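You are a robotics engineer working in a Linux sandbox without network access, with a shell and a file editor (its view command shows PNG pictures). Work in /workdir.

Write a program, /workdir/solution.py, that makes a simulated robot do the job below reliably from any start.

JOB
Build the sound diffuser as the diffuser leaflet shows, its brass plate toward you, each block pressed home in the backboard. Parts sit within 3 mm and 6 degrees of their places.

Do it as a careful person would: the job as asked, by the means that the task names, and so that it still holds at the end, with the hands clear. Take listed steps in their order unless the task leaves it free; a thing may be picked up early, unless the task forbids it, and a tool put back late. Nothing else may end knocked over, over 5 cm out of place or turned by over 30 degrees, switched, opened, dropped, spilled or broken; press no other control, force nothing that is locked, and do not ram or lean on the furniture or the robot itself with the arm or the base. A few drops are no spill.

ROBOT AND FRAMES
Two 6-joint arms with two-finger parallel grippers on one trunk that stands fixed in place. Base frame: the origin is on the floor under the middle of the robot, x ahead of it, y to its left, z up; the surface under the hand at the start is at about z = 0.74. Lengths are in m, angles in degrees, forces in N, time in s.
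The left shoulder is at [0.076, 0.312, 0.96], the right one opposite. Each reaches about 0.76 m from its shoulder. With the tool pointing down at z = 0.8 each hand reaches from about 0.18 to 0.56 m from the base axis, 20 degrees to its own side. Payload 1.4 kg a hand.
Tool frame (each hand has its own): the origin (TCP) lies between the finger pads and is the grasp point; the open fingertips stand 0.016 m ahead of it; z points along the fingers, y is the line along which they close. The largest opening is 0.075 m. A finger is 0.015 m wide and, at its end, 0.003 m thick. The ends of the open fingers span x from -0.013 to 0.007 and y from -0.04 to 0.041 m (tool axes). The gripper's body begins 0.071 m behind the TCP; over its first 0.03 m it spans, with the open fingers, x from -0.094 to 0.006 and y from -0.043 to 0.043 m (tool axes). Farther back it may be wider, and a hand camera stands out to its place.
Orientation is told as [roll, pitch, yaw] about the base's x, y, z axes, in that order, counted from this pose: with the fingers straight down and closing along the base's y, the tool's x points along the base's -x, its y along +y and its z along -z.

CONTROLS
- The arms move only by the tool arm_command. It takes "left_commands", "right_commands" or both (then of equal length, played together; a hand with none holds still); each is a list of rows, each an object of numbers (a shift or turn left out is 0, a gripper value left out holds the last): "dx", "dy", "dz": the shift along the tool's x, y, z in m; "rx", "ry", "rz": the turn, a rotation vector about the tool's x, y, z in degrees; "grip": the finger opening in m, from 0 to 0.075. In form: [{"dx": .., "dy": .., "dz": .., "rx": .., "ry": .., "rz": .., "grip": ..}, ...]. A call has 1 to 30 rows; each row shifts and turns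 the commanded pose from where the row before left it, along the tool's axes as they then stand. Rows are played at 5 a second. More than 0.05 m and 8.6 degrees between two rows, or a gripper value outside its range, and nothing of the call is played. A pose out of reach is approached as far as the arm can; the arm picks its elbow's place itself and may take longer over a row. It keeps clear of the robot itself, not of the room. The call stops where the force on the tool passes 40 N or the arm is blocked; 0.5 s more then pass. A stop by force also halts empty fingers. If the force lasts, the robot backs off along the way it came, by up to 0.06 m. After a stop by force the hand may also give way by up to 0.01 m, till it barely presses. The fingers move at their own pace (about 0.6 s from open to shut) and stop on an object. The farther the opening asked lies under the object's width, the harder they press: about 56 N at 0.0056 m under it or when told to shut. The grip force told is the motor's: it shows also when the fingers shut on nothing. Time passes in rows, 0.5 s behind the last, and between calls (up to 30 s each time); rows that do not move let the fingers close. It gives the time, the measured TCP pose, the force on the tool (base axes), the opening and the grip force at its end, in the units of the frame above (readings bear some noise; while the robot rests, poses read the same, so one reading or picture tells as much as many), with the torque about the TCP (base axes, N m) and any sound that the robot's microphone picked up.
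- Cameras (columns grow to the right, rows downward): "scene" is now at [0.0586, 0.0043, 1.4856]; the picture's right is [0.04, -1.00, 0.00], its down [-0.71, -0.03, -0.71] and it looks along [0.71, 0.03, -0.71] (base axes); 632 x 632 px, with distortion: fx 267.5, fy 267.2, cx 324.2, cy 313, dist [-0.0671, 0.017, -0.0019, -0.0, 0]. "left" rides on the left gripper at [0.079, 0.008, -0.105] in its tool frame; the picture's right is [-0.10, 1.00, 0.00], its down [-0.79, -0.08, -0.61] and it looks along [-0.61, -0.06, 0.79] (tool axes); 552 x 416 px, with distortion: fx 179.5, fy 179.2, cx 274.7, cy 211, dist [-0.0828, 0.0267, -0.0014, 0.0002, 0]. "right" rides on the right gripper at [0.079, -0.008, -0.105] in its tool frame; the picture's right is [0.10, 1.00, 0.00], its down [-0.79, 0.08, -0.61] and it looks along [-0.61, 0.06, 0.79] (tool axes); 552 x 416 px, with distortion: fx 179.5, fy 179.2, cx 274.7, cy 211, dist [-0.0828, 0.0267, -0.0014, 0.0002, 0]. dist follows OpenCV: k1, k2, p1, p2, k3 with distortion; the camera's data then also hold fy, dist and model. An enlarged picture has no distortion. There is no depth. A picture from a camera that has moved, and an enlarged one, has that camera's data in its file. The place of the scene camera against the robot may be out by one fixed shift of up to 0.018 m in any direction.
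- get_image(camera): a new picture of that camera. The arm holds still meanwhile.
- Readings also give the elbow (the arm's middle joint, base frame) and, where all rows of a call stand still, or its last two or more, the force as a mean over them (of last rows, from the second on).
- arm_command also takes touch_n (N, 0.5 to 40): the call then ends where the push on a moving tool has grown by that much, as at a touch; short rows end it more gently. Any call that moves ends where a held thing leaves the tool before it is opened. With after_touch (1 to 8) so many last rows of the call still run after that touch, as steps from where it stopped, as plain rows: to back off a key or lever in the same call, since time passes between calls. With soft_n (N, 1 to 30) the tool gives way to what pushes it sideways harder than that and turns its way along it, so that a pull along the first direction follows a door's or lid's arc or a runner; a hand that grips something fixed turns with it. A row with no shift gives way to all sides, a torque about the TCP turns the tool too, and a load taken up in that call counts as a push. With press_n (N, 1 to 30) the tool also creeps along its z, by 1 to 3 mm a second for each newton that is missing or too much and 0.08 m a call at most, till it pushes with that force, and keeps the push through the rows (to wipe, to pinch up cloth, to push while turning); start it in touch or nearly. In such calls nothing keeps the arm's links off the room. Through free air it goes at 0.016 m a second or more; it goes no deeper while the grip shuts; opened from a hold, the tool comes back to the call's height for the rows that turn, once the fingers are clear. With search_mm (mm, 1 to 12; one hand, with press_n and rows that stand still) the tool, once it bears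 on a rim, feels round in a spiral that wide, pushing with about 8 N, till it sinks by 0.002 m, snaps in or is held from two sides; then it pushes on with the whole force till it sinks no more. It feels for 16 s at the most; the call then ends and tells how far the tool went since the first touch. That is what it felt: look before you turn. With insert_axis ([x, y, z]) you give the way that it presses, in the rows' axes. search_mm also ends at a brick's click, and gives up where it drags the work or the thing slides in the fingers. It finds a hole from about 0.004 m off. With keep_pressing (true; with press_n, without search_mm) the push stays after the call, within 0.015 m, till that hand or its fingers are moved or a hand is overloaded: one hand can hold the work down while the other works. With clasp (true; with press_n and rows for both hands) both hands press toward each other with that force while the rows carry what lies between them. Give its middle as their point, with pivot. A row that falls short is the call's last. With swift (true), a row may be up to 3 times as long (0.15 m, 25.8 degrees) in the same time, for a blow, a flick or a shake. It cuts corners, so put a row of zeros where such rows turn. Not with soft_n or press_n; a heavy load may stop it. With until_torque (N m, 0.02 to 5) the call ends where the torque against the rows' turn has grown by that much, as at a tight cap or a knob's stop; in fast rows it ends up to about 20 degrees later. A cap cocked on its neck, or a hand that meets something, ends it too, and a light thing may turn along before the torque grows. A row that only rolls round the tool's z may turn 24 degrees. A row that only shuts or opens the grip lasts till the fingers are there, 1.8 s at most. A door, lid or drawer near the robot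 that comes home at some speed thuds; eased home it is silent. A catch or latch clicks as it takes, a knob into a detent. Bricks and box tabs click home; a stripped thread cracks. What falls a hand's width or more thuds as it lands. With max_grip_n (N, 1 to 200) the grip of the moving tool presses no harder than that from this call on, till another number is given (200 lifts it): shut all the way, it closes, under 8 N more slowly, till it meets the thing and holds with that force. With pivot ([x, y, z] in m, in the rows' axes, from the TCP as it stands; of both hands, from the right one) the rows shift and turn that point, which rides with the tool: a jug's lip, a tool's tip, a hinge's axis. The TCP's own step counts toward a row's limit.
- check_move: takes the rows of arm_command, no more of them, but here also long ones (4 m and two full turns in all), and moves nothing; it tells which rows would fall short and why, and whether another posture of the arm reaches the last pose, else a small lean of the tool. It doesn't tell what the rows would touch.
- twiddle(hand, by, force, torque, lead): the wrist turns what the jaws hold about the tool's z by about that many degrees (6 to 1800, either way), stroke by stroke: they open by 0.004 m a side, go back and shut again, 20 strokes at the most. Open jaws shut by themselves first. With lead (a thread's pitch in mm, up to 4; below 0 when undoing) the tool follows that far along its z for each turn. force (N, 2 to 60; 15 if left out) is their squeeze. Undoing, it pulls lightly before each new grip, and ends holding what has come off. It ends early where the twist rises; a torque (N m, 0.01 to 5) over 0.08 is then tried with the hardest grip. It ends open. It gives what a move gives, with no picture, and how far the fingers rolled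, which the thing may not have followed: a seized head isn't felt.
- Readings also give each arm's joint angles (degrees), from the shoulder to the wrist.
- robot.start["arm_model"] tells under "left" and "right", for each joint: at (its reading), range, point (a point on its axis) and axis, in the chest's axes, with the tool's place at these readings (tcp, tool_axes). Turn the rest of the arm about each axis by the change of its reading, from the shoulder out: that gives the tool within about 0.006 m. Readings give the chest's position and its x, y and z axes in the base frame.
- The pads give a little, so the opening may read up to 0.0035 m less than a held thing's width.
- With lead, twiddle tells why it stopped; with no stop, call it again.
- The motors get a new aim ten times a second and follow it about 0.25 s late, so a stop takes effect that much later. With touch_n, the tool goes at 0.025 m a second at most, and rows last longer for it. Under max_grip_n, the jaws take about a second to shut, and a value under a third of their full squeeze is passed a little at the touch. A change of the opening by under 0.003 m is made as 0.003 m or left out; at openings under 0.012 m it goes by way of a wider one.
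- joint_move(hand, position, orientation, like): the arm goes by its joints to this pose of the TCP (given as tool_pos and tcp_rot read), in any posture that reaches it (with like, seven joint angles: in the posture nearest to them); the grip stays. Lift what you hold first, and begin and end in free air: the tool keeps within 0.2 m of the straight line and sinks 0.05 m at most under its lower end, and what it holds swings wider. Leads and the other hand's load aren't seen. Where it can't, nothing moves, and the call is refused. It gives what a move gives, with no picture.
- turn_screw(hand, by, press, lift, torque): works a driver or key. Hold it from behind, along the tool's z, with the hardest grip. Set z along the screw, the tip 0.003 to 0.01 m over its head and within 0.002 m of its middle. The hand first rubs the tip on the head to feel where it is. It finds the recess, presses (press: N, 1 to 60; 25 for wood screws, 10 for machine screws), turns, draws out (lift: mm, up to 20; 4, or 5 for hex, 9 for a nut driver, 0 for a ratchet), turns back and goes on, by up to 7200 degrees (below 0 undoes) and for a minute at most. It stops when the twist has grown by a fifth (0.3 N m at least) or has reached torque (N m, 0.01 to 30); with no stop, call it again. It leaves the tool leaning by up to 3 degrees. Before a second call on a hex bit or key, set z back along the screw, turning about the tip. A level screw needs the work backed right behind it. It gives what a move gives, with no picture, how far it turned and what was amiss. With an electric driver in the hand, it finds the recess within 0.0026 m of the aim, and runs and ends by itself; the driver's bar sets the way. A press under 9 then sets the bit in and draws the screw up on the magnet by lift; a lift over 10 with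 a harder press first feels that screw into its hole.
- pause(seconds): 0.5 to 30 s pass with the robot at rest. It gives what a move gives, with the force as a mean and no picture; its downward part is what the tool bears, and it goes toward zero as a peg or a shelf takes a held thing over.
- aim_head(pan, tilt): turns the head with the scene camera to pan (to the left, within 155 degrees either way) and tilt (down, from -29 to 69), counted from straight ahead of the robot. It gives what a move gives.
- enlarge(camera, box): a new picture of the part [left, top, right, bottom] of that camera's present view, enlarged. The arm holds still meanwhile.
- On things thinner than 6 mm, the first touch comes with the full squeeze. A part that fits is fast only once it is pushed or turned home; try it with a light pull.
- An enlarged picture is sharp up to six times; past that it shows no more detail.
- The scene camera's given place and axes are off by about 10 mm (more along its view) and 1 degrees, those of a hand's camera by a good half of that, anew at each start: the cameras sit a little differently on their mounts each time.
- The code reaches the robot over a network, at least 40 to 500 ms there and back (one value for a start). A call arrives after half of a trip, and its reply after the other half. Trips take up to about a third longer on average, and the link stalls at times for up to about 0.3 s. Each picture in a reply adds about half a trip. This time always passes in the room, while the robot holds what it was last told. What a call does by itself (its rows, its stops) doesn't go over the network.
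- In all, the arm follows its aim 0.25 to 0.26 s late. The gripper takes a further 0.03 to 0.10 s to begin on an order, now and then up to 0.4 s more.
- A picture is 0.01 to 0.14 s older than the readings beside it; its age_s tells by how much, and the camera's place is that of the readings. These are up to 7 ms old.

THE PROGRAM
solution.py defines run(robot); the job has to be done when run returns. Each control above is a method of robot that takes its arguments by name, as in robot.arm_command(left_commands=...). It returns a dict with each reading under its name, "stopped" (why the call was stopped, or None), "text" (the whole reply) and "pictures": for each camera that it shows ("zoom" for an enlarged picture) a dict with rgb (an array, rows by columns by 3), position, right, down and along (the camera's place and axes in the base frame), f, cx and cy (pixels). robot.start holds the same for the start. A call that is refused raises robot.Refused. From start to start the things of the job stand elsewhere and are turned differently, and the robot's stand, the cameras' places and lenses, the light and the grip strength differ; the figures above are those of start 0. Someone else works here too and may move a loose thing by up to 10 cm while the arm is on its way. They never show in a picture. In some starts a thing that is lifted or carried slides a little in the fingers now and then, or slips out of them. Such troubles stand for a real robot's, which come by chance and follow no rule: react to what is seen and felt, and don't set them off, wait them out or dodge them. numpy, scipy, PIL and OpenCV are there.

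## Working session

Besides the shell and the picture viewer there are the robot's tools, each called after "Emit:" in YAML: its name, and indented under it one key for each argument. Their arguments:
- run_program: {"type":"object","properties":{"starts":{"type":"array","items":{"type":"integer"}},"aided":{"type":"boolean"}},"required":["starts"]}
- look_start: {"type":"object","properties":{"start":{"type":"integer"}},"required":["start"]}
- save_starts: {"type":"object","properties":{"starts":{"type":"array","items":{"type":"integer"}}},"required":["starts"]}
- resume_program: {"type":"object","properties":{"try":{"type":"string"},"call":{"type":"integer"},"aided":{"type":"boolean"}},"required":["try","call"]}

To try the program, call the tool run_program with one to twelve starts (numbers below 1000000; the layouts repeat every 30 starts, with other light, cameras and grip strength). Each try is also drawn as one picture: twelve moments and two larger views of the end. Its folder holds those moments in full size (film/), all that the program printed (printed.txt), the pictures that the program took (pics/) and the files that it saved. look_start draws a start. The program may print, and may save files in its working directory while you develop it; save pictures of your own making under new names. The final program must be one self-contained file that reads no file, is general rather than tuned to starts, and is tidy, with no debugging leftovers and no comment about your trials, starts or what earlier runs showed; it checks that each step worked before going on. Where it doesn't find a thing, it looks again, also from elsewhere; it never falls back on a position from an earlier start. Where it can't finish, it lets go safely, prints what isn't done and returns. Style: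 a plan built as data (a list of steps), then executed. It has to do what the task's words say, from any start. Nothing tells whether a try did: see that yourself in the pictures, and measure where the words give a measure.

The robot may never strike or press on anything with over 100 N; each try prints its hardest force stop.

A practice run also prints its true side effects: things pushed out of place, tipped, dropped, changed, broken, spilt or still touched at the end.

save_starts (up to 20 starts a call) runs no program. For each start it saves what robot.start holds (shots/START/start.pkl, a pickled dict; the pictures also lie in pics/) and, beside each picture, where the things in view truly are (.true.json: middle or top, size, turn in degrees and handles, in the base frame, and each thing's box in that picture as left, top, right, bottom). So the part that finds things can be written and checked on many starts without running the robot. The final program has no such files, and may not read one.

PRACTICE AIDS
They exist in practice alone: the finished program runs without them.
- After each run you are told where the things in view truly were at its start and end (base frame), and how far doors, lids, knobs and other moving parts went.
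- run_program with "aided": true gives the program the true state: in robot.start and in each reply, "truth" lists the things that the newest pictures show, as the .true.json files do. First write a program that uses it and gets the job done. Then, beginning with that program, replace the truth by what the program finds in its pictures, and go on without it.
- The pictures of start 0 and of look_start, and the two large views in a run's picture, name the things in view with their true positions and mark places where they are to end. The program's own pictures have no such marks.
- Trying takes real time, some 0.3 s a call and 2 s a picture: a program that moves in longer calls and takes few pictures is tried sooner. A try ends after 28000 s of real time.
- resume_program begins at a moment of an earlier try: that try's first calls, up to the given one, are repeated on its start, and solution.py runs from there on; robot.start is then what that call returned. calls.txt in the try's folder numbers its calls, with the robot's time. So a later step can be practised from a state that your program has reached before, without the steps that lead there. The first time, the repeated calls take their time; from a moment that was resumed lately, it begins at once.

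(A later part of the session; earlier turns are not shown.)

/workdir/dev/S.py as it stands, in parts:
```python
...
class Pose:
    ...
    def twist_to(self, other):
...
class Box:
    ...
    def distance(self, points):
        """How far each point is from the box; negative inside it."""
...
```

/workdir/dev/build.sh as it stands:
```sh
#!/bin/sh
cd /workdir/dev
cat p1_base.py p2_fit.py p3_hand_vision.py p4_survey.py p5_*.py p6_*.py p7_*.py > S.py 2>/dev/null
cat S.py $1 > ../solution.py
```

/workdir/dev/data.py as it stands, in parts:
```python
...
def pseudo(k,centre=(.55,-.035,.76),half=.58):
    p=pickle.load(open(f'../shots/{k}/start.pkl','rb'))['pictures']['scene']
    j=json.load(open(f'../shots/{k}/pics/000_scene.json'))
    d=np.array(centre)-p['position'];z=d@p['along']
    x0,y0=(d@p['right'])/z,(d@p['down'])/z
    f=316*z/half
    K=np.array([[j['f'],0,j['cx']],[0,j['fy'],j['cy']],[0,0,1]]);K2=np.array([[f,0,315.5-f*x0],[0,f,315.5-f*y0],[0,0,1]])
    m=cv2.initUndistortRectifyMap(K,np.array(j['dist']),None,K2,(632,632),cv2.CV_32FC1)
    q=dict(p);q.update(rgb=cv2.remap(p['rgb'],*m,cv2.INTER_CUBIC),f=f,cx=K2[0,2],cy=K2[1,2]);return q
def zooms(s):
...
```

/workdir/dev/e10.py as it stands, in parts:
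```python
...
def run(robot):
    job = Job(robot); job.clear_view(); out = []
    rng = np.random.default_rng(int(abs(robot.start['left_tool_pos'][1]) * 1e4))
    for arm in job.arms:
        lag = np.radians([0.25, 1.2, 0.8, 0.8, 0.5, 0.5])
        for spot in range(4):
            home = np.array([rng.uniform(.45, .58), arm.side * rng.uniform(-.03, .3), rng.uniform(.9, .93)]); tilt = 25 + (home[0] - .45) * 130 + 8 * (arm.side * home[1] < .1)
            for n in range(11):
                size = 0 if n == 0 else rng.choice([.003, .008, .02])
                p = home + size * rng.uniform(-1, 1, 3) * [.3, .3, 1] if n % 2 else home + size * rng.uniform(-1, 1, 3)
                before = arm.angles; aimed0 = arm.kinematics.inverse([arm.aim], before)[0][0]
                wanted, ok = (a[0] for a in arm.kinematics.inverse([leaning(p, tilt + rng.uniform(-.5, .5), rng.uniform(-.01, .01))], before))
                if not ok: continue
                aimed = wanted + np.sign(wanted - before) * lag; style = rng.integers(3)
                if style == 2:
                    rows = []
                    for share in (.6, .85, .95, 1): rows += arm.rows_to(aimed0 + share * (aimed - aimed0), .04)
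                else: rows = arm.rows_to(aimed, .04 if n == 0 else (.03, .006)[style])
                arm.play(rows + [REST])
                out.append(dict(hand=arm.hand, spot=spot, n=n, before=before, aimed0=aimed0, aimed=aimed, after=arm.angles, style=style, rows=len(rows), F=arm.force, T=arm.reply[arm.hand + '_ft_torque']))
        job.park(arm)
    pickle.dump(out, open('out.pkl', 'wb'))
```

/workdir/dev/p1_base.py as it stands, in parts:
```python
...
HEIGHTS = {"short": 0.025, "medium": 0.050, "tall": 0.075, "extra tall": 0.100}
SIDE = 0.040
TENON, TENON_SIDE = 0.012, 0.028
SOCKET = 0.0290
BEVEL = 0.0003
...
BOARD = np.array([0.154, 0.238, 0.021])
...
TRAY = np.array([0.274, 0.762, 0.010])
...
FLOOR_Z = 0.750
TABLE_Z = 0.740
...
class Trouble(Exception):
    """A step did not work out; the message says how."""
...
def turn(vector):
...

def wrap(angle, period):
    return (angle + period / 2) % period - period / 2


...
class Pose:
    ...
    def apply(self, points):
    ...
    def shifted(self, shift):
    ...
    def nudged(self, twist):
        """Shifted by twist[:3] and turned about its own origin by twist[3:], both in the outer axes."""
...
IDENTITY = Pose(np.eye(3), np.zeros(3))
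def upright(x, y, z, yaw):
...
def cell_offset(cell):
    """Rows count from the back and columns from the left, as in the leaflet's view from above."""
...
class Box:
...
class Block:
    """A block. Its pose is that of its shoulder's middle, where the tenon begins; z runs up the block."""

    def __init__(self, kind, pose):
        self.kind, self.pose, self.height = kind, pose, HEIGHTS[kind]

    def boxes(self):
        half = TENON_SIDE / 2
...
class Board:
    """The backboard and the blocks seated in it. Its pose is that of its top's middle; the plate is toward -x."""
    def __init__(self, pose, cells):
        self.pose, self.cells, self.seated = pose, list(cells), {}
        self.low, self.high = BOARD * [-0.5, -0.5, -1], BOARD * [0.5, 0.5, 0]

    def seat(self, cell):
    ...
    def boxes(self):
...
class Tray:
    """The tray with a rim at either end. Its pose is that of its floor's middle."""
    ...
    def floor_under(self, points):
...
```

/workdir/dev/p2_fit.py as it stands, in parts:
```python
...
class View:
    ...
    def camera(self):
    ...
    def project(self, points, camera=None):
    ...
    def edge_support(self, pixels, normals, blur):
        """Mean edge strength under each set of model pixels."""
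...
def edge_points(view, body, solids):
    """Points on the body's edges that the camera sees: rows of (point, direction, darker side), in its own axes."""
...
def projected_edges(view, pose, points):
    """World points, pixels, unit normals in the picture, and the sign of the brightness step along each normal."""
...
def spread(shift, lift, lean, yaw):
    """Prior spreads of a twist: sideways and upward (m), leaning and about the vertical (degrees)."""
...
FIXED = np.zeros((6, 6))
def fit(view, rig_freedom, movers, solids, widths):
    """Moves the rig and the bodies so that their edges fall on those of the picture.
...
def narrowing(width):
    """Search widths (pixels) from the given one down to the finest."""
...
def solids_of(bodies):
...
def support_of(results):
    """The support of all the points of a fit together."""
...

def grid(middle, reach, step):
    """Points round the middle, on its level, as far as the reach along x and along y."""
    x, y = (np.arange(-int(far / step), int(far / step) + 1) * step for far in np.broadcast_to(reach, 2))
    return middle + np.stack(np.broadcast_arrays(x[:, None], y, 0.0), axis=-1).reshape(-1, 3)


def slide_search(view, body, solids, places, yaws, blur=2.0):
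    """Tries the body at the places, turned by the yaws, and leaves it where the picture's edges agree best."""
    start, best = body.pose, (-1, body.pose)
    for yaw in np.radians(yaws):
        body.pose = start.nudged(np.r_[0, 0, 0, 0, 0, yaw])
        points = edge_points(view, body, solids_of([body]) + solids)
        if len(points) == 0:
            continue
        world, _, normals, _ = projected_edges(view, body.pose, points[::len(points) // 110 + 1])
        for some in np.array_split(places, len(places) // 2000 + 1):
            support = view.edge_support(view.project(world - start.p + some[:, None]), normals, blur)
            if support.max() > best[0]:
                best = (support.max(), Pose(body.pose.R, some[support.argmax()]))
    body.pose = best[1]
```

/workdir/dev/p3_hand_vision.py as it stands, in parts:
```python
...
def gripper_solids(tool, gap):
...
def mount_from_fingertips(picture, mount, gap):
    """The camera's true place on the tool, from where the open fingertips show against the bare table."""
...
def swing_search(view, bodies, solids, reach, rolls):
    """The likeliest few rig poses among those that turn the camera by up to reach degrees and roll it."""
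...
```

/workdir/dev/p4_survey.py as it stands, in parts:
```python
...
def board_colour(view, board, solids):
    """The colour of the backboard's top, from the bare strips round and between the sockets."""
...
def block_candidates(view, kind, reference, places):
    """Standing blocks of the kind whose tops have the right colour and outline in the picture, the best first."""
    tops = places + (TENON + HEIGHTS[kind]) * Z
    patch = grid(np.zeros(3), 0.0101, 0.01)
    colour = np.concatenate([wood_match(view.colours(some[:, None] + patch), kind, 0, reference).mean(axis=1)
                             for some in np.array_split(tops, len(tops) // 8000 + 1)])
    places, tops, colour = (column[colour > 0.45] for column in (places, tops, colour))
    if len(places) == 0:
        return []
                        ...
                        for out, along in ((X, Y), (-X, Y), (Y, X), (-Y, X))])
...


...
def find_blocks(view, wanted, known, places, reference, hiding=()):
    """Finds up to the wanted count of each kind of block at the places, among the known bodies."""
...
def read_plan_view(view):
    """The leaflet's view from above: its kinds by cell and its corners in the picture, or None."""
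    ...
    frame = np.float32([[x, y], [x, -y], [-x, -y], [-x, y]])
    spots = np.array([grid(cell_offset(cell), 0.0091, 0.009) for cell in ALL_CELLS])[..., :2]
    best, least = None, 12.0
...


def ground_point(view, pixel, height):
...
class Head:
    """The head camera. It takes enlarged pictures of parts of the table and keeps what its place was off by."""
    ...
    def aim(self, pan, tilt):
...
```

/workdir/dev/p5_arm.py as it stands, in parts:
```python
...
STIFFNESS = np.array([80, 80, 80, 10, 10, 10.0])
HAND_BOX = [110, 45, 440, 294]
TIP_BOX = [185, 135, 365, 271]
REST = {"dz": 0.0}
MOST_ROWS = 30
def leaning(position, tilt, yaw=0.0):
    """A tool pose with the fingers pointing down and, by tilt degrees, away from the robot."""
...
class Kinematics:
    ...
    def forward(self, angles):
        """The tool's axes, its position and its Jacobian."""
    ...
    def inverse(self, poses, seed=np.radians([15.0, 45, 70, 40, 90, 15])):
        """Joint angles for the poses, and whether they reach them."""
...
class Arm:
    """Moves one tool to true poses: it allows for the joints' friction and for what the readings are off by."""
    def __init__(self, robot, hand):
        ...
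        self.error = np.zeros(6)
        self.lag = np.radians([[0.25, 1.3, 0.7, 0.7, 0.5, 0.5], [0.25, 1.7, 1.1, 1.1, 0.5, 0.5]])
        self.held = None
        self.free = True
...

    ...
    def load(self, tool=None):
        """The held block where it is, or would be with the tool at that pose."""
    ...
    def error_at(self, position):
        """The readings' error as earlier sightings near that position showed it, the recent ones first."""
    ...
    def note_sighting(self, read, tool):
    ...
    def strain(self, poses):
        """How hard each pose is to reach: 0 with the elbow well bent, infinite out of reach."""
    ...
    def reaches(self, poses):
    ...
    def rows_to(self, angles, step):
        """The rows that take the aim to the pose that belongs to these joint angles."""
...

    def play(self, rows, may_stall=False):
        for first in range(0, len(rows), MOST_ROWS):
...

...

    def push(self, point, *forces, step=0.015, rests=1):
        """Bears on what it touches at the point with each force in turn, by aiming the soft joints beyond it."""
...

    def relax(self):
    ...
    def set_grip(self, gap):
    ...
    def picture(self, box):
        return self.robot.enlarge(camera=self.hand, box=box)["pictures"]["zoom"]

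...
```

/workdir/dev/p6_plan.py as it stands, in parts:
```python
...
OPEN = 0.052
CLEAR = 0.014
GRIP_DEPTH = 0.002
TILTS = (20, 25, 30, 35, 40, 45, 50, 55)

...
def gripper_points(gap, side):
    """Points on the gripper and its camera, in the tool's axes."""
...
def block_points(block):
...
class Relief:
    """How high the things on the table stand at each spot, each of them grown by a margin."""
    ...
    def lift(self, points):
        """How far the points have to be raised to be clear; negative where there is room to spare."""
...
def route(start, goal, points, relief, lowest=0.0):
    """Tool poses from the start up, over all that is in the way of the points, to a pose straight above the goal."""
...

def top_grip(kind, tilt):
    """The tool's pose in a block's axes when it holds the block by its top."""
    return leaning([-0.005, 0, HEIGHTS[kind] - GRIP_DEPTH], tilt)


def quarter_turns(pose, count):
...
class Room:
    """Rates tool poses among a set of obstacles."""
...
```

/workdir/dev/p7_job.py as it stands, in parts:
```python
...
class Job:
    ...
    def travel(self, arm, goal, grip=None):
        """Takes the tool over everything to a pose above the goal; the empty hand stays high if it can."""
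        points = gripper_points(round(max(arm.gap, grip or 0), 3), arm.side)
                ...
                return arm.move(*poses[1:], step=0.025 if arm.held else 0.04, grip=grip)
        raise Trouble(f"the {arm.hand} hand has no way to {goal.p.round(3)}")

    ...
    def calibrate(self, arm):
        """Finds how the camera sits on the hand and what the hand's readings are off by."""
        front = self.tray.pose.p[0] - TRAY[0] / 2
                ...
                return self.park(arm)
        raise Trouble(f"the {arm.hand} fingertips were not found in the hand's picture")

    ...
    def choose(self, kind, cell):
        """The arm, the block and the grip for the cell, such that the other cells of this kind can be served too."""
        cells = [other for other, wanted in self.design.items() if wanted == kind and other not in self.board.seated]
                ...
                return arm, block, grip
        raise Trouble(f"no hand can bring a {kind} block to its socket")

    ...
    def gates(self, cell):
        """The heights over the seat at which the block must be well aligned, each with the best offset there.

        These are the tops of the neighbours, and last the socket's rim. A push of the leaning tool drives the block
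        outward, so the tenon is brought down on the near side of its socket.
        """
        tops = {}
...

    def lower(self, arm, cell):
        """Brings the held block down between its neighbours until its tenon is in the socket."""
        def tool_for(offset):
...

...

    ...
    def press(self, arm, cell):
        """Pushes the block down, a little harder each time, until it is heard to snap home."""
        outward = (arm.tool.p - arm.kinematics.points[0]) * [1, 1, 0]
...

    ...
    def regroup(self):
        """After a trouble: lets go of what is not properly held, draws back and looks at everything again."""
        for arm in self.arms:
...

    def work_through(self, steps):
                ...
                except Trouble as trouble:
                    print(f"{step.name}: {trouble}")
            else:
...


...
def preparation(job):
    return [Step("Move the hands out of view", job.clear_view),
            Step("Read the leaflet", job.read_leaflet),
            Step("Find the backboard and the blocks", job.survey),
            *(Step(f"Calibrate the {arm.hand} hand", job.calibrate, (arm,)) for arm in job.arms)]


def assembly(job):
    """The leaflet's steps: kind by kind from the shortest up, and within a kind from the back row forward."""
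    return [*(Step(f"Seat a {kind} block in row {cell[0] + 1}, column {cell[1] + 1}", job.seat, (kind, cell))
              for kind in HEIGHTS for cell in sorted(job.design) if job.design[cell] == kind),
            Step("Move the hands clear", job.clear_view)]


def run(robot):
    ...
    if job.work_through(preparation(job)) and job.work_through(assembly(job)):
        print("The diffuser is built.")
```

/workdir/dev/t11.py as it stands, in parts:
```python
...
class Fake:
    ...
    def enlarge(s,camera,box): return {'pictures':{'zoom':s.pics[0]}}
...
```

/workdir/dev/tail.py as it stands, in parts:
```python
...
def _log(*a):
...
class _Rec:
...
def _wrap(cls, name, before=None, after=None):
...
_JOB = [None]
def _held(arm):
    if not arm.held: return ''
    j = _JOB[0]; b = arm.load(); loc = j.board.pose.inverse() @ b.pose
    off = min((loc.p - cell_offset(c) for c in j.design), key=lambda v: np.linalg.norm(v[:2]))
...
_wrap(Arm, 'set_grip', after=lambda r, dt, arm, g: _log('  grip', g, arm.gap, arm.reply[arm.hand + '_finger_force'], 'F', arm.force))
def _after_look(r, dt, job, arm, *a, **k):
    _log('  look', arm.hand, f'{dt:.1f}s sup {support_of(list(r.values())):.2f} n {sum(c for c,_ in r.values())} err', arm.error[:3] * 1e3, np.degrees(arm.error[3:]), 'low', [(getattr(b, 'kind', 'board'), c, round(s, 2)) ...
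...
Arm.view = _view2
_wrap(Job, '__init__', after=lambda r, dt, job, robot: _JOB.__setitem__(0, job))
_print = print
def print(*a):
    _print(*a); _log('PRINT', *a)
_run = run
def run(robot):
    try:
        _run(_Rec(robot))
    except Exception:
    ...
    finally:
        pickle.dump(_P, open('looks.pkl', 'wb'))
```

```bash
cd /workdir/dev; mkdir -p old; cp p*.py tail.py old/; python3 - <<'EOF'
import re
# ---- p1
s=open('p1_base.py').read()
s=s.replace('''SIDE = 0.040
''','''SIDE = 0.040
WEIGHT_PER_HEIGHT = 9.5
''')
s=s.replace('''    def __init__(self, kind, pose):
        self.kind, self.pose, self.height = kind, pose, HEIGHTS[kind]
''','''    def __init__(self, kind, pose):
        self.kind, self.pose, self.height = kind, pose, HEIGHTS[kind]
        self.name, self.doubted = f"{kind} block", False
''')
s=s.replace('''        self.pose, self.cells, self.seated = pose, list(cells), {}
''','''        self.pose, self.cells, self.seated = pose, list(cells), {}
        self.name, self.doubted = "backboard", False
''')
s=s.replace('''def wrap(angle, period):
    return (angle + period / 2) % period - period / 2
''','''def unit(vector):
    return vector / np.linalg.norm(vector)
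''')
open('p1_base.py','w').write(s)
# ---- p2
s=open('p2_fit.py').read()
i=s.index('def slide_search')
s=s[:i]+'''def shift_support(view, body, solids, shifts, blur):
    """How well the picture's edges agree with the body's for each of the shifts."""
    points = edge_points(view, body, solids_of([body]) + solids)
    if len(points) == 0:
        return np.zeros(len(shifts))
    world, _, normals, _ = projected_edges(view, body.pose, points[::len(points) // 110 + 1])
    return np.concatenate([view.edge_support(view.project(world + some[:, None]), normals, blur)
                           for some in np.array_split(shifts, len(shifts) // 2000 + 1)])


def pose_search(view, body, solids, poses, shifts, blur=2.0):
    """Tries the body in each pose with each shift, and leaves it where the picture's edges agree best."""
    supports = []
    for body.pose in poses:
        supports.append(shift_support(view, body, solids, shifts, blur))
    pose, shift = np.unravel_index(np.argmax(supports), np.shape(supports))
    body.pose = poses[pose].shifted(shifts[shift])
'''
s=s.replace('''def grid(middle, reach, step):
    """Points round the middle, on its level, as far as the reach along x and along y."""
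    x, y = (np.arange(-int(far / step), int(far / step) + 1) * step for far in np.broadcast_to(reach, 2))
    return middle + np.stack(np.broadcast_arrays(x[:, None], y, 0.0), axis=-1).reshape(-1, 3)
''','''def grid(reach, step):
    """Level shifts as far as the reach along x and along y."""
    x, y = (np.arange(-int(far / step), int(far / step) + 1) * step for far in np.broadcast_to(reach, 2))
    return np.stack(np.broadcast_arrays(x[:, None], y, 0.0), axis=-1).reshape(-1, 3)
''')
open('p2_fit.py','w').write(s)
# ---- p3
s=open('p3_hand_vision.py').read().rstrip('\n')+'''


def slip_freedom(tool, block):
    """How a held block may lie otherwise than thought: it can slide between the pads and swing about their axis."""
    turns = tool.R * np.radians([0.7, 3, 0.7])
    return np.block([[tool.R * [0.003, 0.001, 0.003], np.cross(turns.T, block.pose.p - tool.p).T],
                     [np.zeros((3, 3)), turns]])


def locate_held(view, held, solids):
    """Where the picture shows the block in the hand (in the tool's axes), and how well its edges agree there."""
    tool, results = view.rig, []
    unmoved, slid = Block(held.kind, tool @ held.pose), Block(held.kind, IDENTITY)
    swings = [tool @ Pose(turn(np.radians(swing) * Y), np.zeros(3)) @ held.pose for swing in range(-28, 29, 4)]
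    pose_search(view, slid, solids, swings, grid(0.0141, 0.002) @ tool.R.T[[0, 2, 1]], blur=2.5)
    for block, bonus in ((unmoved, 0.06), (slid, 0)):
        (_, support), = fit(view, FIXED, [(block, slip_freedom(tool, block))],
                            lambda: solids + solids_of([block]), narrowing(10 if bonus else 4))
        results.append((support + bonus, support, block))
    _, support, block = max(results, key=lambda result: result[0])
    return tool.inverse() @ block.pose, support
'''
open('p3_hand_vision.py','w').write(s)
# ---- p4
s=open('p4_survey.py').read()
s=s.replace('grid(np.zeros(3), 0.0101, 0.01)','grid(0.0101, 0.01)').replace('grid(cell_offset(cell), 0.0091, 0.009)','cell_offset(cell) + grid(0.0091, 0.009)')
open('p4_survey.py','w').write(s)
# ---- p5
s=open('p5_arm.py').read()
s=s.replace('''HAND_BOX =''','''# How far friction makes each joint trail its aim, on the way up and on the way down.
LAG = np.radians([[0.31, 1.27, 0.82, 0.98, 0.65, 0.61], [0.31, 1.43, 1.21, 0.93, 0.55, 0.56]])
HAND_BOX =''')
s=s.replace('''        self.lag = np.radians([[0.25, 1.3, 0.7, 0.7, 0.5, 0.5], [0.25, 1.7, 1.1, 1.1, 0.5, 0.5]])
''','''        self.lag = LAG.copy()
''')
i=s.index('    def play('); j=s.index('    def push(')
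s=s[:i]+'''    def listen(self, reply):
        self.snapped |= "snap" in reply["text"]
        return reply

    def play(self, rows, may_stall=False):
        for first in range(0, len(rows), MOST_ROWS):
            self.reply = self.listen(self.robot.arm_command(**{self.hand + "_commands": rows[first:first + MOST_ROWS]}))
            if self.reply["stopped"]:
                self.aim = self.read
                if may_stall:
                    return
                raise Trouble(f"the {self.hand} arm was {self.reply['stopped']}")

    def move(self, *poses, step=0.03, rests=1, grip=None, free=True, force=np.zeros(3)):
        """Goes through the poses in straight lines; each joint is led by its lag and by what the load bends it.

        A move that is not free may end in touch, and can bear on what it touches with a force.
        """
        if free and not self.free:
            self.error = self.error_at(self.tool.p)
        self.free = free
        before = angles = self.angles
        aimed = self.kinematics.inverse([self.aim], before)[0][0]
        postures, reached = self.kinematics.inverse([pose.nudged(-self.error) for pose in poses], before)
        if not reached[-1]:
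            raise Trouble(f"the {self.hand} arm does not reach {poses[-1].p.round(3)}")
        weight = WEIGHT_PER_HEIGHT * (self.held.height + TENON / 2) if self.held else 0
        bends = (force + weight * Z) @ self.kinematics.forward(postures)[2][:, :3] / STIFFNESS
        rows = []
        for wanted, bend in zip(postures, bends):
            way = wanted - angles
            moving = np.abs(way) > np.radians([0.03, 0.08, 0.08, 0.08, 0.08, 0.15])
            aimed = bend + np.where(moving, wanted + np.where(way > 0, self.lag[0], -self.lag[1]),
                                    angles + 0.6 * (aimed - bend - angles))
            rows += self.rows_to(aimed, step)
            angles = wanted
        if grip is not None:
            rows[0]["grip"] = grip
        self.play(rows + [REST] * rests)
        if free and rests:
            after = self.angles
            followed = moving & (np.sign(way) * (after - before) > np.radians(0.08)) & (np.abs(way) < np.radians(10))
            shortfall = np.clip(np.sign(way) * (wanted - after), -np.radians(0.5), np.radians(0.5))
            self.lag += 0.08 * shortfall * followed * np.array([way > 0, way < 0])

'''+s[j:]
s=s.replace('''        return self.robot.enlarge(camera=self.hand, box=box)["pictures"]["zoom"]''','''        return self.listen(self.robot.enlarge(camera=self.hand, box=box))["pictures"]["zoom"]''')
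open('p5_arm.py','w').write(s)
# ---- p6
s=open('p6_plan.py').read()
s=s.replace('GRIP_DEPTH = 0.002\n','')
s=s.replace('''def top_grip(kind, tilt):
    """The tool's pose in a block's axes when it holds the block by its top."""
    return leaning([-0.005, 0, HEIGHTS[kind] - GRIP_DEPTH], tilt)
''','''def top_grips(kind):
    """Tool poses, in a block's axes, that hold it by its top; and what each costs, for upright and deep is best."""
    depths = (0.002, 0.010) if HEIGHTS[kind] > 0.03 else (0.002,)
    options = list(itertools.product(TILTS, depths))
    return ([leaning([-0.005, 0, HEIGHTS[kind] - depth], tilt) for tilt, depth in options],
            np.array([((tilt - 20) / 10) ** 2 - 100 * depth for tilt, depth in options]))
''')
open('p6_plan.py','w').write(s)
EOF
cat > p7_a_scene.py <<'EOF'


# ---------------------------------------------------------------- what is where

WORK_MIDDLE = np.array([0.55, 0.0, FLOOR_Z])


class Scene:
    """The design and the things on the table, as the cameras have shown them."""

    def __init__(self, robot, arms):
        self.head, self.arms = Head(robot), arms
        self.design, self.board, self.tray, self.leaflet, self.loose = {}, None, None, None, []
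        self.reference = None

    def bodies(self, without=None):
        return [body for body in [self.board, self.tray] + self.loose if body and body is not without]

    def obstacles(self, without=None):
        return [box for body in self.bodies(without) for box in body.boxes()] + ([self.leaflet] if self.leaflet else [])

    def lacking(self):
        """How many blocks of each kind the design needs beyond those that are seated, held or found."""
        known = list(self.board.seated.values()) + [block.kind for block in self.loose]
        known += [arm.held.kind for arm in self.arms if arm.held]
        return {kind: list(self.design.values()).count(kind) - known.count(kind) for kind in HEIGHTS}

    def read_leaflet(self):
        for pan, tilt in ((0, 55), (25, 45), (-25, 45)):
            self.head.aim(pan, tilt)
            view = self.head.view(WORK_MIDDLE @ turn(-np.radians(pan) * Z), 0.62)
            found = read_plan_view(view)
            if found:
                foot = ground_point(view, found[1][2:].mean(axis=0), TABLE_Z + 0.02)
                closer = read_plan_view(self.head.view(foot + 0.04 * Z, 0.16))
                if closer and closer[0] == found[0]:
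                    self.design = closer[0]
                    self.leaflet = Box(upright(*foot, 0), np.array([0, -0.1, -0.02]), np.array([0.1, 0.3, 0.25]))
                    return self.head.aim(0, 55) if pan else None
        raise Trouble("the leaflet's view from above was not found")

    def find_board(self, view):
        board = Board(IDENTITY, self.design)
        board.seated = self.board.seated if self.board else {}
        searches = [(WORK_MIDDLE + (BOARD[2] + 0.001) * Z, (0.2, 0.3), np.radians(yaws))
                    for yaws in (range(-12, 13, 4), range(-44, 45, 4))]
        if self.board:
            searches.insert(0, (self.board.pose.p, 0.012, [self.board.pose.yaw]))
        for middle, reach, yaws in searches:
            pose_search(view, board, [], [upright(*middle, yaw) for yaw in yaws], grid(reach, 0.004))
            rig = view.rig
            if support_of(fit(view, FIXED if self.board else spread(0, 0.012, 0, 0), [(board, spread(0.01, 0, 0, 2))],
                              lambda: solids_of([board]), narrowing(3))) > 0.6:
                self.board = board
                return
            view.rig = rig
        raise Trouble("the backboard was not found with its plate toward the robot")

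    def find_tray(self, view):
        """Finds the tray round the backboard; the two together also tell how the head camera sits."""
        self.tray = Tray(IDENTITY)
        poses = [upright(*self.board.pose.p[:2], FLOOR_Z, self.board.pose.yaw + yaw) for yaw in np.radians(range(-12, 13))]
        pose_search(view, self.tray, solids_of([self.board]), poses, grid((0.1, 0.26), 0.004))
        bodies = self.bodies()
        fit(view, spread(0.01, 0.012, 1, 0), [(body, spread(0.02, 0, 0, 3)) for body in bodies],
            lambda: solids_of(bodies), narrowing(3))
        self.head.note_sighting(view)

    def find_loose(self, view, hiding=()):
        places = self.tray.pose.p + grid(TRAY[:2] / 2 + 0.12, 0.004)
        places[:, 2] = self.tray.floor_under(places)
        self.loose += find_blocks(view, self.lacking(), self.bodies(), places, self.reference, hiding)

    def survey(self):
        """Finds the backboard and all loose blocks anew, with both hands out of the head's view."""
        view = self.head.view(WORK_MIDDLE, 0.62)
        self.find_board(view)
        self.loose = []
        if not self.tray:
            self.find_tray(view)
            self.reference = board_colour(view, self.board, solids_of(self.bodies()))
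        self.find_loose(view)
        for side in (1, -1):
            if any(self.lacking().values()):
                self.find_loose(self.head.view(self.tray.pose.p + side * 0.24 * Y, 0.32))
        missing = [f"{count} {kind}" for kind, count in self.lacking().items() if count]
        if missing:
            print("Blocks not found:", ", ".join(missing))

    def match(self, arm, view, wide):
        """Moves the view's rig and the loose blocks to where the picture shows them; tells how each body agrees."""
        bodies = [self.board] + self.loose
        starts, guess = [body.pose for body in bodies], view.rig

        def solids():
            held = [arm.load(view.rig)] if arm.held else []
            return solids_of(bodies + held) + gripper_solids(view.rig, arm.gap)

        tries = []
        for reach, rolls, count in ((2.5, (0,), 1), (11, (-6, -3, 0, 3, 6), 3))[wide:]:
            view.rig = guess
            for rig in swing_search(view, bodies, solids(), reach, rolls)[:count]:
                view.rig = rig
                results = fit(view, spread(0.012, 0.012, 3, 3), [(self.board, FIXED)] + [
                    (block, spread(0.002, 0, 0, 1.5)) for block in self.loose], solids, narrowing(10))
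                tries.append((support_of(results), view.rig, [body.pose for body in bodies], results))
                for body, pose in zip(bodies, starts):
                    body.pose = pose
            support, view.rig, poses, results = max(tries, key=lambda entry: entry[0])
            if support > 0.62:
                break
        if support < 0.5:
            view.rig = guess
            raise Trouble(f"the {arm.hand} hand's picture does not show the things where they were")
        for body, pose, (_, own) in zip(bodies, poses, results):
            if own > 0.5:
                body.pose = pose
        return dict(zip(bodies, results))

    def look(self, arm, target=None, wide=False):
        """Corrects the tool's pose, the things near it and the held block from a picture of the hand's camera."""
        view, read = arm.view()
        for body, (count, support) in self.match(arm, view, wide).items():
            if count >= 10 and support < 0.45 if body is target else count >= 20 and support < 0.35 and not body.doubted:
                body.doubted = True
                raise Trouble(f"the {body.name} is not where it was")
        arm.note_sighting(read, view.rig)
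        if arm.held:
            around = solids_of([self.board] + self.loose) + gripper_solids(view.rig, arm.gap)
            pose, support = locate_held(view, arm.held, around)
            arm.held.doubted = support < 0.4
            if support > 0.5:
                arm.held.pose = pose
EOF
rm p7_job.py; cat > p7_b_job.py <<'EOF'


# ---------------------------------------------------------------- the job

TRIES = 8
STIR = np.array([[-3, 0, -5], [0, 3, -5], [3, 0, -5], [0, -3, -5], [-3, 0, -5], [0, 0, -3.0]])
PRESS_FORCES = (19, 24, 29)
OVER_ALL = FLOOR_Z + TENON + max(HEIGHTS.values()) + 0.035


class Job:
    def __init__(self, robot):
        self.arms = [Arm(robot, "left"), Arm(robot, "right")]
        self.scene = Scene(robot, self.arms)

    @property
    def board(self):
        return self.scene.board

    # ------------------------------------------------------------ moving about

    def travel(self, arm, goal, grip=None):
        """Takes the tool over everything to a pose above the goal; the empty hand stays high if it can."""
        points = gripper_points(round(max(arm.gap, grip or 0), 3), arm.side)
        if arm.held:
            points = np.vstack([points, block_points(arm.held)])
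        relief = Relief(self.scene.obstacles(), CLEAR)
        for lowest in (0.0,) if arm.held else (OVER_ALL, 0.0):
            poses = route(arm.tool, goal, points, relief, lowest)
            if arm.reaches(poses[1:]) and (not lowest or np.isfinite(arm.strain(poses[-1:])).all()):
                if poses[0].p[2] > arm.tool.p[2] + 0.004:
                    arm.move(poses[0], step=0.025, rests=0)
                arm.error = arm.error_at(poses[-1].p)
                return arm.move(*poses[1:], step=0.025 if arm.held else 0.04, grip=grip)
        raise Trouble(f"the {arm.hand} hand has no way to {goal.p.round(3)}")

    def park(self, arm):
        goal = leaning([0.30, 0.40 * arm.side, 1.0], 25)
        if np.linalg.norm(arm.tool.p - goal.p) > 0.03:
            self.travel(arm, goal)

    def clear_view(self):
        for arm in sorted(self.arms, key=lambda arm: -arm.tool.p[0]):
            self.park(arm)

    def calibrate(self, arm):
        """Finds how the camera sits on the hand and what the hand's readings are off by."""
        front = self.scene.tray.pose.p[0] - TRAY[0] / 2
        for back, aside in ((0.15, 0.22), (0.18, 0.28), (0.2, 0.16)):
            self.travel(arm, leaning([front - back, aside * arm.side, OVER_ALL], 0), grip=0.075)
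            mount = mount_from_fingertips(arm.picture(TIP_BOX), arm.given_mount, arm.gap)
            if mount:
                arm.mount = mount
                self.travel(arm, leaning([front - 0.05, self.board.pose.p[1] + 0.17 * arm.side, OVER_ALL + 0.03], 10))
                self.scene.look(arm, wide=True)
                return self.park(arm)
        raise Trouble(f"the {arm.hand} fingertips were not found in the hand's picture")

    # ------------------------------------------------------------ choosing a block and a hand

    def way_is_open(self, arm, block, grip, start, goal):
        """Whether the arm can carry the block in that grip from the one pose to the other."""
        points = np.vstack([gripper_points(SIDE, arm.side), block_points(Block(block.kind, grip.inverse()))])
        way = route(start @ grip, goal @ grip, points, Relief(self.scene.obstacles(block), CLEAR + 0.005))
        return np.isfinite(arm.strain(way)).all()

    def choose(self, kind, cell):
        """The arm, the block and the grip for the cell, such that the other cells of this kind can be served too."""
        scene, board = self.scene, self.board
        cells = [other for other, wanted in scene.design.items() if wanted == kind and other not in board.seated]
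        blocks = [block for block in scene.loose if block.kind == kind and block.standing]
        blocks = [block for block in blocks if np.linalg.norm(block.pose.p - board.seat(cell).p) < 0.02] or blocks
        if not blocks:
            return None
        grips, grip_costs = top_grips(kind)
        room = Room(scene.obstacles(without=blocks[0] if len(blocks) == 1 else None))
        place = np.array([room.costs(arm, kind, [(board.seat(other), grip) for other in cells for grip in grips])
                          for arm in self.arms]).reshape(2, len(cells), 1, 1, len(grips))
        pick = np.zeros((2, 1, len(blocks), 4, len(grips)))
        for k, block in enumerate(blocks):
            room = Room(scene.obstacles(without=block))
            poses = [quarter_turns(block.pose, count) for count in range(4)]
            for a, arm in enumerate(self.arms):
                pick[a, 0, k] = room.costs(arm, kind, list(itertools.product(poses, grips))).reshape(4, -1)
            pick[:, 0, k] += np.array([[3 * pose.yaw ** 2] for pose in poses])
        costs = place + pick + grip_costs
        rows, columns = linear_sum_assignment(np.minimum(costs.min(axis=(0, 3, 4)), 100))
        matched = np.arange(len(blocks)) == dict(zip(rows, columns)).get(cells.index(cell))
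        own = costs[:, cells.index(cell)] + 50 * ~matched[:, None, None]
        for flat in np.argsort(own, axis=None)[:np.isfinite(own).sum()]:
            a, k, count, g = np.unravel_index(flat, own.shape)
            pose = quarter_turns(blocks[k].pose, count)
            if self.way_is_open(self.arms[a], blocks[k], grips[g], pose, board.seat(cell)):
                blocks[k].pose = pose
                return self.arms[a], blocks[k], grips[g]
        return None

    # ------------------------------------------------------------ taking a block and letting it go

    def pick(self, arm, block, grip):
        self.park(self.arms[arm is self.arms[0]])
        self.travel(arm, (block.pose @ grip).shifted(0.05 * Z), grip=OPEN)
        for height, step in ((0.028, 0.02), (0.001, 0.01)):
            self.scene.look(arm, target=block)
            arm.move((block.pose @ grip).shifted(height * Z), step=step)
        for _ in range(3):
            miss = arm.tool.p - (block.pose @ grip).p
            if abs(miss[2] - 0.0005) < 0.003 and np.abs(miss).max() < 0.004:
                break
            arm.move(block.pose @ grip, step=0.006)
        arm.set_grip(0.0)
        if not arm.grips_block:
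            raise Trouble(f"the fingers did not close on the {block.name}")
        self.scene.loose.remove(block)
        arm.held, arm.snapped = Block(block.kind, arm.tool.inverse() @ block.pose), False

    def release(self, arm):
        """Opens the hand; gives the block that it held, where it now is."""
        block, arm.held = arm.load(), None
        arm.set_grip(OPEN)
        return block

    # ------------------------------------------------------------ seating a block

    def gates(self, cell):
        """The heights over the seat at which the block must be well aligned, each with the best offset there.

        These are the tops of the neighbours, and last the socket's rim. A push of the leaning tool drives the block
        outward, so the tenon is brought down on the near side of its socket.
        """
        tops = {}
        for step in ((1, 0), (-1, 0), (0, 1), (0, -1)):
            other = (cell[0] + step[0], cell[1] + step[1])
            if other in self.board.seated:
                tops[step] = HEIGHTS[self.board.seated[other]]
        gates = [(top, 0.0012 * sum(np.r_[step, 0] for step in tops if tops[step] >= top) - 0.0005 * X)
                 for top in sorted(set(tops.values()), reverse=True)]
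        return gates + [(TENON, -0.0013 * X)]

    def grip_serves(self, arm, cell):
        """Whether the block, as it now lies in the fingers, can be brought home in the cell."""
        grip = arm.held.pose.inverse()
        tool = self.board.seat(cell) @ grip
        return (arm.held.kind == self.scene.design[cell] and not arm.held.doubted
                and grip.p[2] < arm.held.height + 0.008 and arm.reaches([tool, tool.shifted(0.04 * Z)])
                and Relief(self.scene.obstacles(), -0.002).lift(tool.apply(gripper_points(SIDE, arm.side))) <= 0)

    def lower(self, arm, cell):
        """Brings the held block down between its neighbours until its tenon is in the socket."""
        def tool_for(offset):
            return self.board.seat(cell) @ Pose(np.eye(3), offset) @ arm.held.pose.inverse()

        def offset():
            return self.board.seat(cell).inverse().apply(arm.load().pose.p)

        if np.all(np.abs(offset()) < [0.005, 0.005, 0.003]):
            return
        gates = self.gates(cell)
        self.travel(arm, tool_for((gates[0][0] + 0.02) * Z))
        for _ in range(12 + 4 * len(gates)):
            if arm.snapped:
                return
            if not arm.grips_block:
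                raise Trouble(f"the {arm.held.name} slipped from the {arm.hand} hand")
            self.scene.look(arm, target=self.board)
            here = offset()
            ahead = [(top, aside) for top, aside in gates if here[2] > top - 0.005]
            if not ahead:
                return
            if not self.grip_serves(arm, cell):
                raise Trouble(f"the {arm.held.name} has slid too far in the fingers")
            top, aside = ahead[0]
            if here[2] > top + 0.035:
                arm.move(tool_for(aside + (top + 0.022) * Z), step=0.015)
            elif here[2] > top + 0.010:
                arm.move(tool_for(aside + (top + 0.005) * Z), step=0.01)
            elif here[2] < top + 0.0015 or np.abs(here - aside)[:2].max() > 0.003:
                arm.move(arm.tool.shifted((top + 0.014 - here[2]) * Z), step=0.01)
                arm.move(tool_for(aside + (top + 0.005) * Z), step=0.008)
            else:
                arm.move(tool_for(aside + (top - 0.008) * Z), step=0.004, free=False)
                if top == TENON and offset()[2] > top - 0.005:
                    arm.push(arm.load().pose.p, *STIR)
        raise Trouble(f"the {arm.held.name} did not go into its socket")

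    def press(self, arm):
        """Pushes the block down, a little harder each time, until it is heard to snap home."""
        way = 0.12 * unit((arm.tool.p - arm.kinematics.points[0]) * [1, 1, 0]) - Z
        for force in PRESS_FORCES:
            arm.push(arm.load().pose.p, force * way, step=0.018)
            if arm.snapped:
                break
        arm.relax()

    def fetch(self, kind, cell):
        """Gives the arm that holds a block for the cell."""
        for arm in self.arms:
            if arm.held:
                return arm
        choice = self.choose(kind, cell)
        if not choice:
            raise Trouble(f"no hand can bring a {kind} block to its socket")
        self.pick(*choice)
        return choice[0]

    def seat(self, kind, cell):
        if cell in self.board.seated:
            return
        arm = self.fetch(kind, cell)
        try:
            self.lower(arm, cell)
            self.press(arm)
        finally:
            if arm.snapped:
                self.board.seated[cell] = kind
                self.release(arm)
        if arm.held:
            self.scene.loose.append(self.release(arm))
            raise Trouble(f"the {kind} block did not snap home")

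    # ------------------------------------------------------------ working through a plan

    def regroup(self):
        """After a trouble: lets go of what is not properly held, draws back and looks at everything again."""
        for arm in self.arms:
            if not (arm.held and arm.grips_block):
                arm.held = None
                arm.set_grip(0.075 if SIDE + 0.005 < arm.gap < OPEN - 0.002 else max(OPEN, min(arm.gap, 0.075)))
        self.clear_view()
        if self.board:
            self.scene.survey()

    def work_through(self, steps):
        for step in steps:
            for attempt in range(TRIES):
                try:
                    if attempt:
                        self.regroup()
                    step.action(*step.arguments)
                    break
                except Trouble as trouble:
                    print(f"{step.name}: {trouble}")
            else:
                return False
        return True


@dataclass
class Step:
    name: str
    action: object
    arguments: tuple = ()


def preparation(job):
    return [Step("Move the hands out of view", job.clear_view),
            Step("Read the leaflet", job.scene.read_leaflet),
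            Step("Find the backboard and the blocks", job.scene.survey),
            *(Step(f"Calibrate the {arm.hand} hand", job.calibrate, (arm,)) for arm in job.arms)]


def assembly(job):
    """The leaflet's steps: kind by kind from the shortest up, and within a kind from the back row forward."""
    design = job.scene.design
    return [*(Step(f"Seat the {kind} block of row {cell[0] + 1}, column {cell[1] + 1}", job.seat, (kind, cell))
              for kind in HEIGHTS for cell in sorted(design) if design[cell] == kind),
            Step("Move the hands clear", job.clear_view)]


def run(robot):
    job = Job(robot)
    if job.work_through(preparation(job)) and job.work_through(assembly(job)):
        print("The diffuser is built.")
EOF
grep -n "wrap(" p*.py
```

```text
(no output)
```

```bash
cd /workdir/dev; python3 - <<'EOF'
s=open('tail.py').read()
s=s.replace("    j = _JOB[0]; b = arm.load()","    j = _JOB[0].scene; b = arm.load()")
i=s.index("def _after_look"); j=s.index("_wrap(Job, '__init__'")
s=s[:i]+'''_M = []
def _before_move(arm, *p, **k): arm._b = arm.angles
def _after_move(r, dt, arm, *p, **k):
    _M.append(dict(n=_N[0], hand=arm.hand, before=arm._b, after=arm.angles, aimed=arm.kinematics.inverse([arm.aim], arm.angles)[0][0], held=arm.held and arm.held.kind, count=len(p), miss=arm.tool.p - p[-1].p, lag=arm.lag.copy(), **k))
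_wrap(Arm, 'move', _before_move, _after_move)
_R = [None]
_wrap(Scene, 'match', after=lambda r, dt, *a: _R.__setitem__(0, r))
_lh = locate_held
def locate_held(view, held, solids):
    pose, sup = _lh(view, held, solids); d = held.pose.twist_to(pose)
    if sup < .7 or np.linalg.norm(pose.inverse().p - held.pose.inverse().p) > .004 or np.linalg.norm(d[3:]) > .07: _log('    LOAD', round(sup, 2), 'tib change', (pose.inverse().p - held.pose.inverse().p) * 1e3, np.degrees(d[3:]))
    return pose, sup
def _after_look(r, dt, scene, arm, *a, **k):
    r = _R[0]
    _log('  look', arm.hand, f'{dt:.1f}s sup {support_of(list(r.values())):.2f} n {sum(c for c,_ in r.values())} err', arm.error[:3] * 1e3, np.degrees(arm.error[3:]), 'low', [(b.name, c, round(s, 2)) for b, (c, s) in r.items() if c > 5 and s < .55], _held(arm))
_wrap(Scene, 'look', after=_after_look)
_wrap(Job, 'choose', after=lambda r, dt, job, *a: _log('choose', a, f'{dt:.1f}s', *((r[0].hand, r[1].pose.p * 1e3, 'yaw', round(np.degrees(r[1].pose.yaw)), 'tilt', round(np.degrees(np.arccos(-r[2].R[2, 2]))), 'depth', round((r[1].height - r[2].p[2]) * 1e3)) if r else ('none',))))
_wrap(Scene, 'survey', after=lambda r, dt, s: _log('survey', f'{dt:.1f}s', 'board', s.board.pose.p * 1e3, round(np.degrees(s.board.pose.yaw), 1), [(b.kind[0], *np.round(b.pose.p[:2] * 1e3).astype(int).tolist(), round(np.degrees(b.pose.yaw))) if b.pose.R[2, 2] > .999 else (b.kind[0], 'FALLEN', np.round(b.middle * 1e3).astype(int).tolist(), np.round(b.pose.R[:, 2], 2).tolist()) for b in s.loose]))
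for _n in ('pick', 'lower', 'press', 'regroup', 'calibrate', 'set_down', 'drag', 'set_right'):
    if hasattr(Job, _n): _wrap(Job, _n, before=lambda job, *a, _n=_n: _log(_n))
def _state():
    j = _JOB[0].scene
    return dict(n=_N[0], board=(j.board.pose.R, j.board.pose.p), tray=(j.tray.pose.R, j.tray.pose.p), seated=dict(j.board.seated), design=j.design, reference=j.reference, leaflet=j.leaflet.pose.p,
                loose=[(b.kind, b.pose.R, b.pose.p) for b in j.loose], truth=_TRUTH[0], head_error=j.head.error)
_view = Arm.view
def _view2(arm):
    view, read = _view(arm)
    _P.append(dict(_state(), hand=arm.hand, f=view.f, centre=view.centre, read=(read.R, read.p), error=arm.error, mount=(arm.mount.R, arm.mount.p), gap=arm.gap,
                   held=arm.held and (arm.held.kind, arm.held.pose.R, arm.held.pose.p)))
    return view, read
Arm.view = _view2
'''+s[j:]
s=s.replace("_run(_Rec(robot))","_MAIN[0](_Rec(robot))").replace("_run = run\n","_MAIN = [run]\n")
s=s.replace("pickle.dump(_P, open('looks.pkl', 'wb'))","pickle.dump(_P, open('looks.pkl', 'wb')); pickle.dump(_M, open('moves.pkl', 'wb'))")
open('tail.py','w').write(s)
import pickle
keys={k:tuple(pickle.load(open(f'../shots/{k}/start.pkl','rb'))['left_tool_pos']) for k in (13,14,15,16)}
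print(keys)
open('e11.py','w').write(s+'''
_MODE = '''+repr([(list(keys[k]),K) for k,K in zip((13,14,15,16),(0,3,6,9))])+'''
_normal = _MAIN[0]
def _drops(robot):
    K = next((K for p, K in _MODE if np.linalg.norm(np.array(p) - robot.start['left_tool_pos']) < .002), None)
    if K is None: return _normal(robot)
    rng = np.random.default_rng(K); job = Job(robot); scene = job.scene; out = []; extra = []
    job.work_through(preparation(job)); job.work_through(assembly(job)[:K])
    obstacles = scene.obstacles; scene.obstacles = lambda without=None: obstacles(without) + extra
    def shot(view, **k): return dict(rgb=view.rgb.astype(np.uint8), f=view.f, centre=view.centre, rig=(view.rig.R, view.rig.p), mount=(view.mount.R, view.mount.p), **k)
    drops = 0
    for n in range(16):
        cells = [c for c, k in scene.design.items() if c not in scene.board.seated and any(b.kind == k for b in scene.loose)]
        if not cells or drops >= 8: break
        cell = cells[rng.integers(len(cells))]; kind = scene.design[cell]
        for b in scene.loose + [scene.board]: b.doubted = True
        try:
            choice = job.choose(kind, cell)
            if not choice: continue
            arm = choice[0]; job.pick(*choice)
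            goal = (scene.board.seat(cell) @ arm.held.pose.inverse()).shifted((job.gates(cell)[0][0] + .02) * Z)
            way = route(arm.tool, goal, np.vstack([gripper_points(SIDE, arm.side), block_points(arm.held)]), Relief(scene.obstacles(), CLEAR))
            arm.move(way[0], step=.025, rests=0)
            fine = [a.nudged(a.twist_to(b) * t) for a, b in zip(way, way[1:]) for t in np.arange(1, 5) / 4]
            k = int(rng.uniform(0.05, 1) * (len(fine) - 1))
            arm.move(*fine[max(k, 0) % 2:k + 1:2], step=.025, rests=0); arm.held = None
            arm.move(fine[min(k + 1, len(fine) - 1)].shifted(.004 * Z), step=.015, grip=.06); drops += 1
            arm.move(arm.tool.shifted(.04 * Z))
        except Trouble as t:
            print('drop trouble', t)
        try:
            for a in job.arms: a.held = None; a.set_grip(.06)
            job.clear_view()
            heads = [shot(scene.head.view(WORK_MIDDLE, .62))]; truth = _TRUTH[0]
            T = [t for t in truth if 'block' in t['name']]
            W = np.array([.52, -.035]) - scene.board.pose.p[:2]
            scene.loose = [b for b in scene.loose if any(t['name'] == b.name and t['tilt'] < 2 and np.linalg.norm(b.pose.p[:2] + W - t['centre'][:2]) < .008 for t in T)]
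            mine = [b.pose.p[:2] + W for b in scene.loose + scene.board.blocks()]
            odd = [t for t in T if t['tilt'] > 2 or not mine or np.linalg.norm(np.array(mine) - t['centre'][:2], axis=1).min() > .008]
            extra[:] = [Box(upright(*(t['centre'][:2] - W), 0, 0), np.array([-r, -r, .74]), np.array([r, r, t['foot_top_z'][1]])) for t in odd for r in [.025 if t['tilt'] < 3 else max(t['size']) / 2 + .008]]
            heads += [shot(scene.head.view(scene.tray.pose.p + s * .24 * Y, .32)) for s in (1, -1)]
            rec = dict(_state(), truth=truth, odd=odd, heads=heads, hands=[]); out.append(rec)
            if n % 2:
                arm = job.arms[rng.integers(2)]; s = arm.side; x, y = scene.board.pose.p[:2]
                for pose in (leaning([x - .02, y + .27 * s, .96], 15, -.96 * s), leaning([.42, .28 * s, .96], 5, 0)):
                    job.travel(arm, pose); view, read = arm.view(); guess = view.rig
                    try: scene.match(arm, view, False)
                    except Trouble: pass
                    rec['hands'].append(shot(view, hand=arm.hand, gap=arm.gap, guess=(guess.R, guess.p)))
                job.park(arm)
        except Trouble as t:
            print('view trouble', t)
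        pickle.dump(out, open('drops.pkl', 'wb'))
_MAIN[0] = _drops
''')
EOF
./build.sh e11.py; cat > t11.py <<'EOF'
from S import *
from data import *
import time,sys
np.set_printoptions(precision=2,suppress=True,linewidth=170)
class Fake:
    def __init__(s,k,pics): s.start=pickle.load(open(f'../shots/{k}/start.pkl','rb'));s.pics=pics
    def aim_head(s,**k): pass
    def get_image(s,camera): return s.start
    def enlarge(s,camera,box): return {'pictures':{'zoom':s.pics[0]}}
if __name__=='__main__':
  job=Job(Fake(0,[zooms(0)[0]]));sc=job.scene;sc.read_leaflet();sc.survey(); print(len(sc.loose),sc.board.pose.p,sc.tray.pose.p)
  for st in assembly(job)[:-1]:
    t=time.time();kind,cell=st.arguments;arm,b,g=job.choose(kind,cell)
    tilt=np.degrees(np.arctan2(g.R[0,2],-g.R[2,2]))
    pts=gripper_points(OPEN,arm.side)
    cl=lambda T,w:min(bx.distance(T.apply(pts)).min() for bx in sc.obstacles(w))*1e3
    arm.held=Block(kind,g.inverse()); 
    print(kind,cell,arm.hand,b.pose.p[:2],round(np.degrees(b.pose.yaw)),'tilt',round(tilt),'depth',round((b.height-g.p[2])*1e3),'strain',arm.strain([b.pose@g,job.board.seat(cell)@g]),'clear',round(cl(b.pose@g,b),1),round(cl(job.board.seat(cell)@g,None),1),round(time.time()-t,1),end=' ')
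    sc.loose.remove(b);print(job.grip_serves(arm,cell));arm.held=None;job.board.seated[cell]=kind
EOF
python3 t11.py; python3 -c "import ast;ast.parse(open('../solution.py').read())"
```

```text
{13: (0.2533, 0.4756, 0.9669), 14: (0.2548, 0.4764, 1.0127), 15: (0.2518, 0.4744, 0.9676), 16: (0.2829, 0.1762, 0.9961)}
14 [ 0.52 -0.04  0.77] [ 0.55 -0.03  0.75]
short (0, 1) left [0.61 0.15] -2 tilt 35 depth 2 strain [0.   0.13] clear 0.6 5.1 0.2 True
short (1, 3) left [0.53 0.15] 3 tilt 40 depth 2 strain [0.   0.45] clear 2.5 5.5 0.2 True
short (2, 0) left [0.45 0.22] -2 tilt 20 depth 2 strain [0. 0.] clear 11.3 4.6 0.1 True
short (2, 4) right [ 0.45 -0.22] 0 tilt 25 depth 2 strain [0. 0.] clear 6.0 4.6 0.1 True
medium (0, 3) right [ 0.61 -0.21] -7 tilt 30 depth 10 strain [0. 0.] clear 13.4 16.4 0.3 True
medium (1, 0) left [0.45 0.15] 9 tilt 25 depth 10 strain [0. 0.] clear 33.6 12.5 0.2 True
medium (2, 2) right [ 0.53 -0.21] -3 tilt 20 depth 10 strain [0. 0.] clear 10.6 13.2 0.1 True
tall (0, 0) left [0.51 0.3 ] 2 tilt 30 depth 10 strain [0.   0.22] clear 15.3 16.4 0.3 True
tall (0, 4) right [ 0.45 -0.29] -5 tilt 30 depth 2 strain [0. 0.] clear 30.2 5.1 0.2 True
tall (2, 1) right [ 0.61 -0.29] -5 tilt 30 depth 2 strain [0. 0.] clear 39.1 5.1 0.2 True
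tall (2, 3) right [ 0.53 -0.29] -7 tilt 20 depth 2 strain [0. 0.] clear 13.8 4.9 0.1 True
extra tall (0, 2) left [0.53 0.22] 5 tilt 45 depth 10 strain [0.   0.26] clear 44.5 23.3 0.3 True
extra tall (1, 1) left [0.61 0.22] 1 tilt 35 depth 10 strain [0. 0.] clear 84.1 9.4 0.2 True
extra tall (1, 4) right [ 0.51 -0.37] 6 tilt 25 depth 10 strain [0. 0.] clear 77.4 13.6 0.1 True
```

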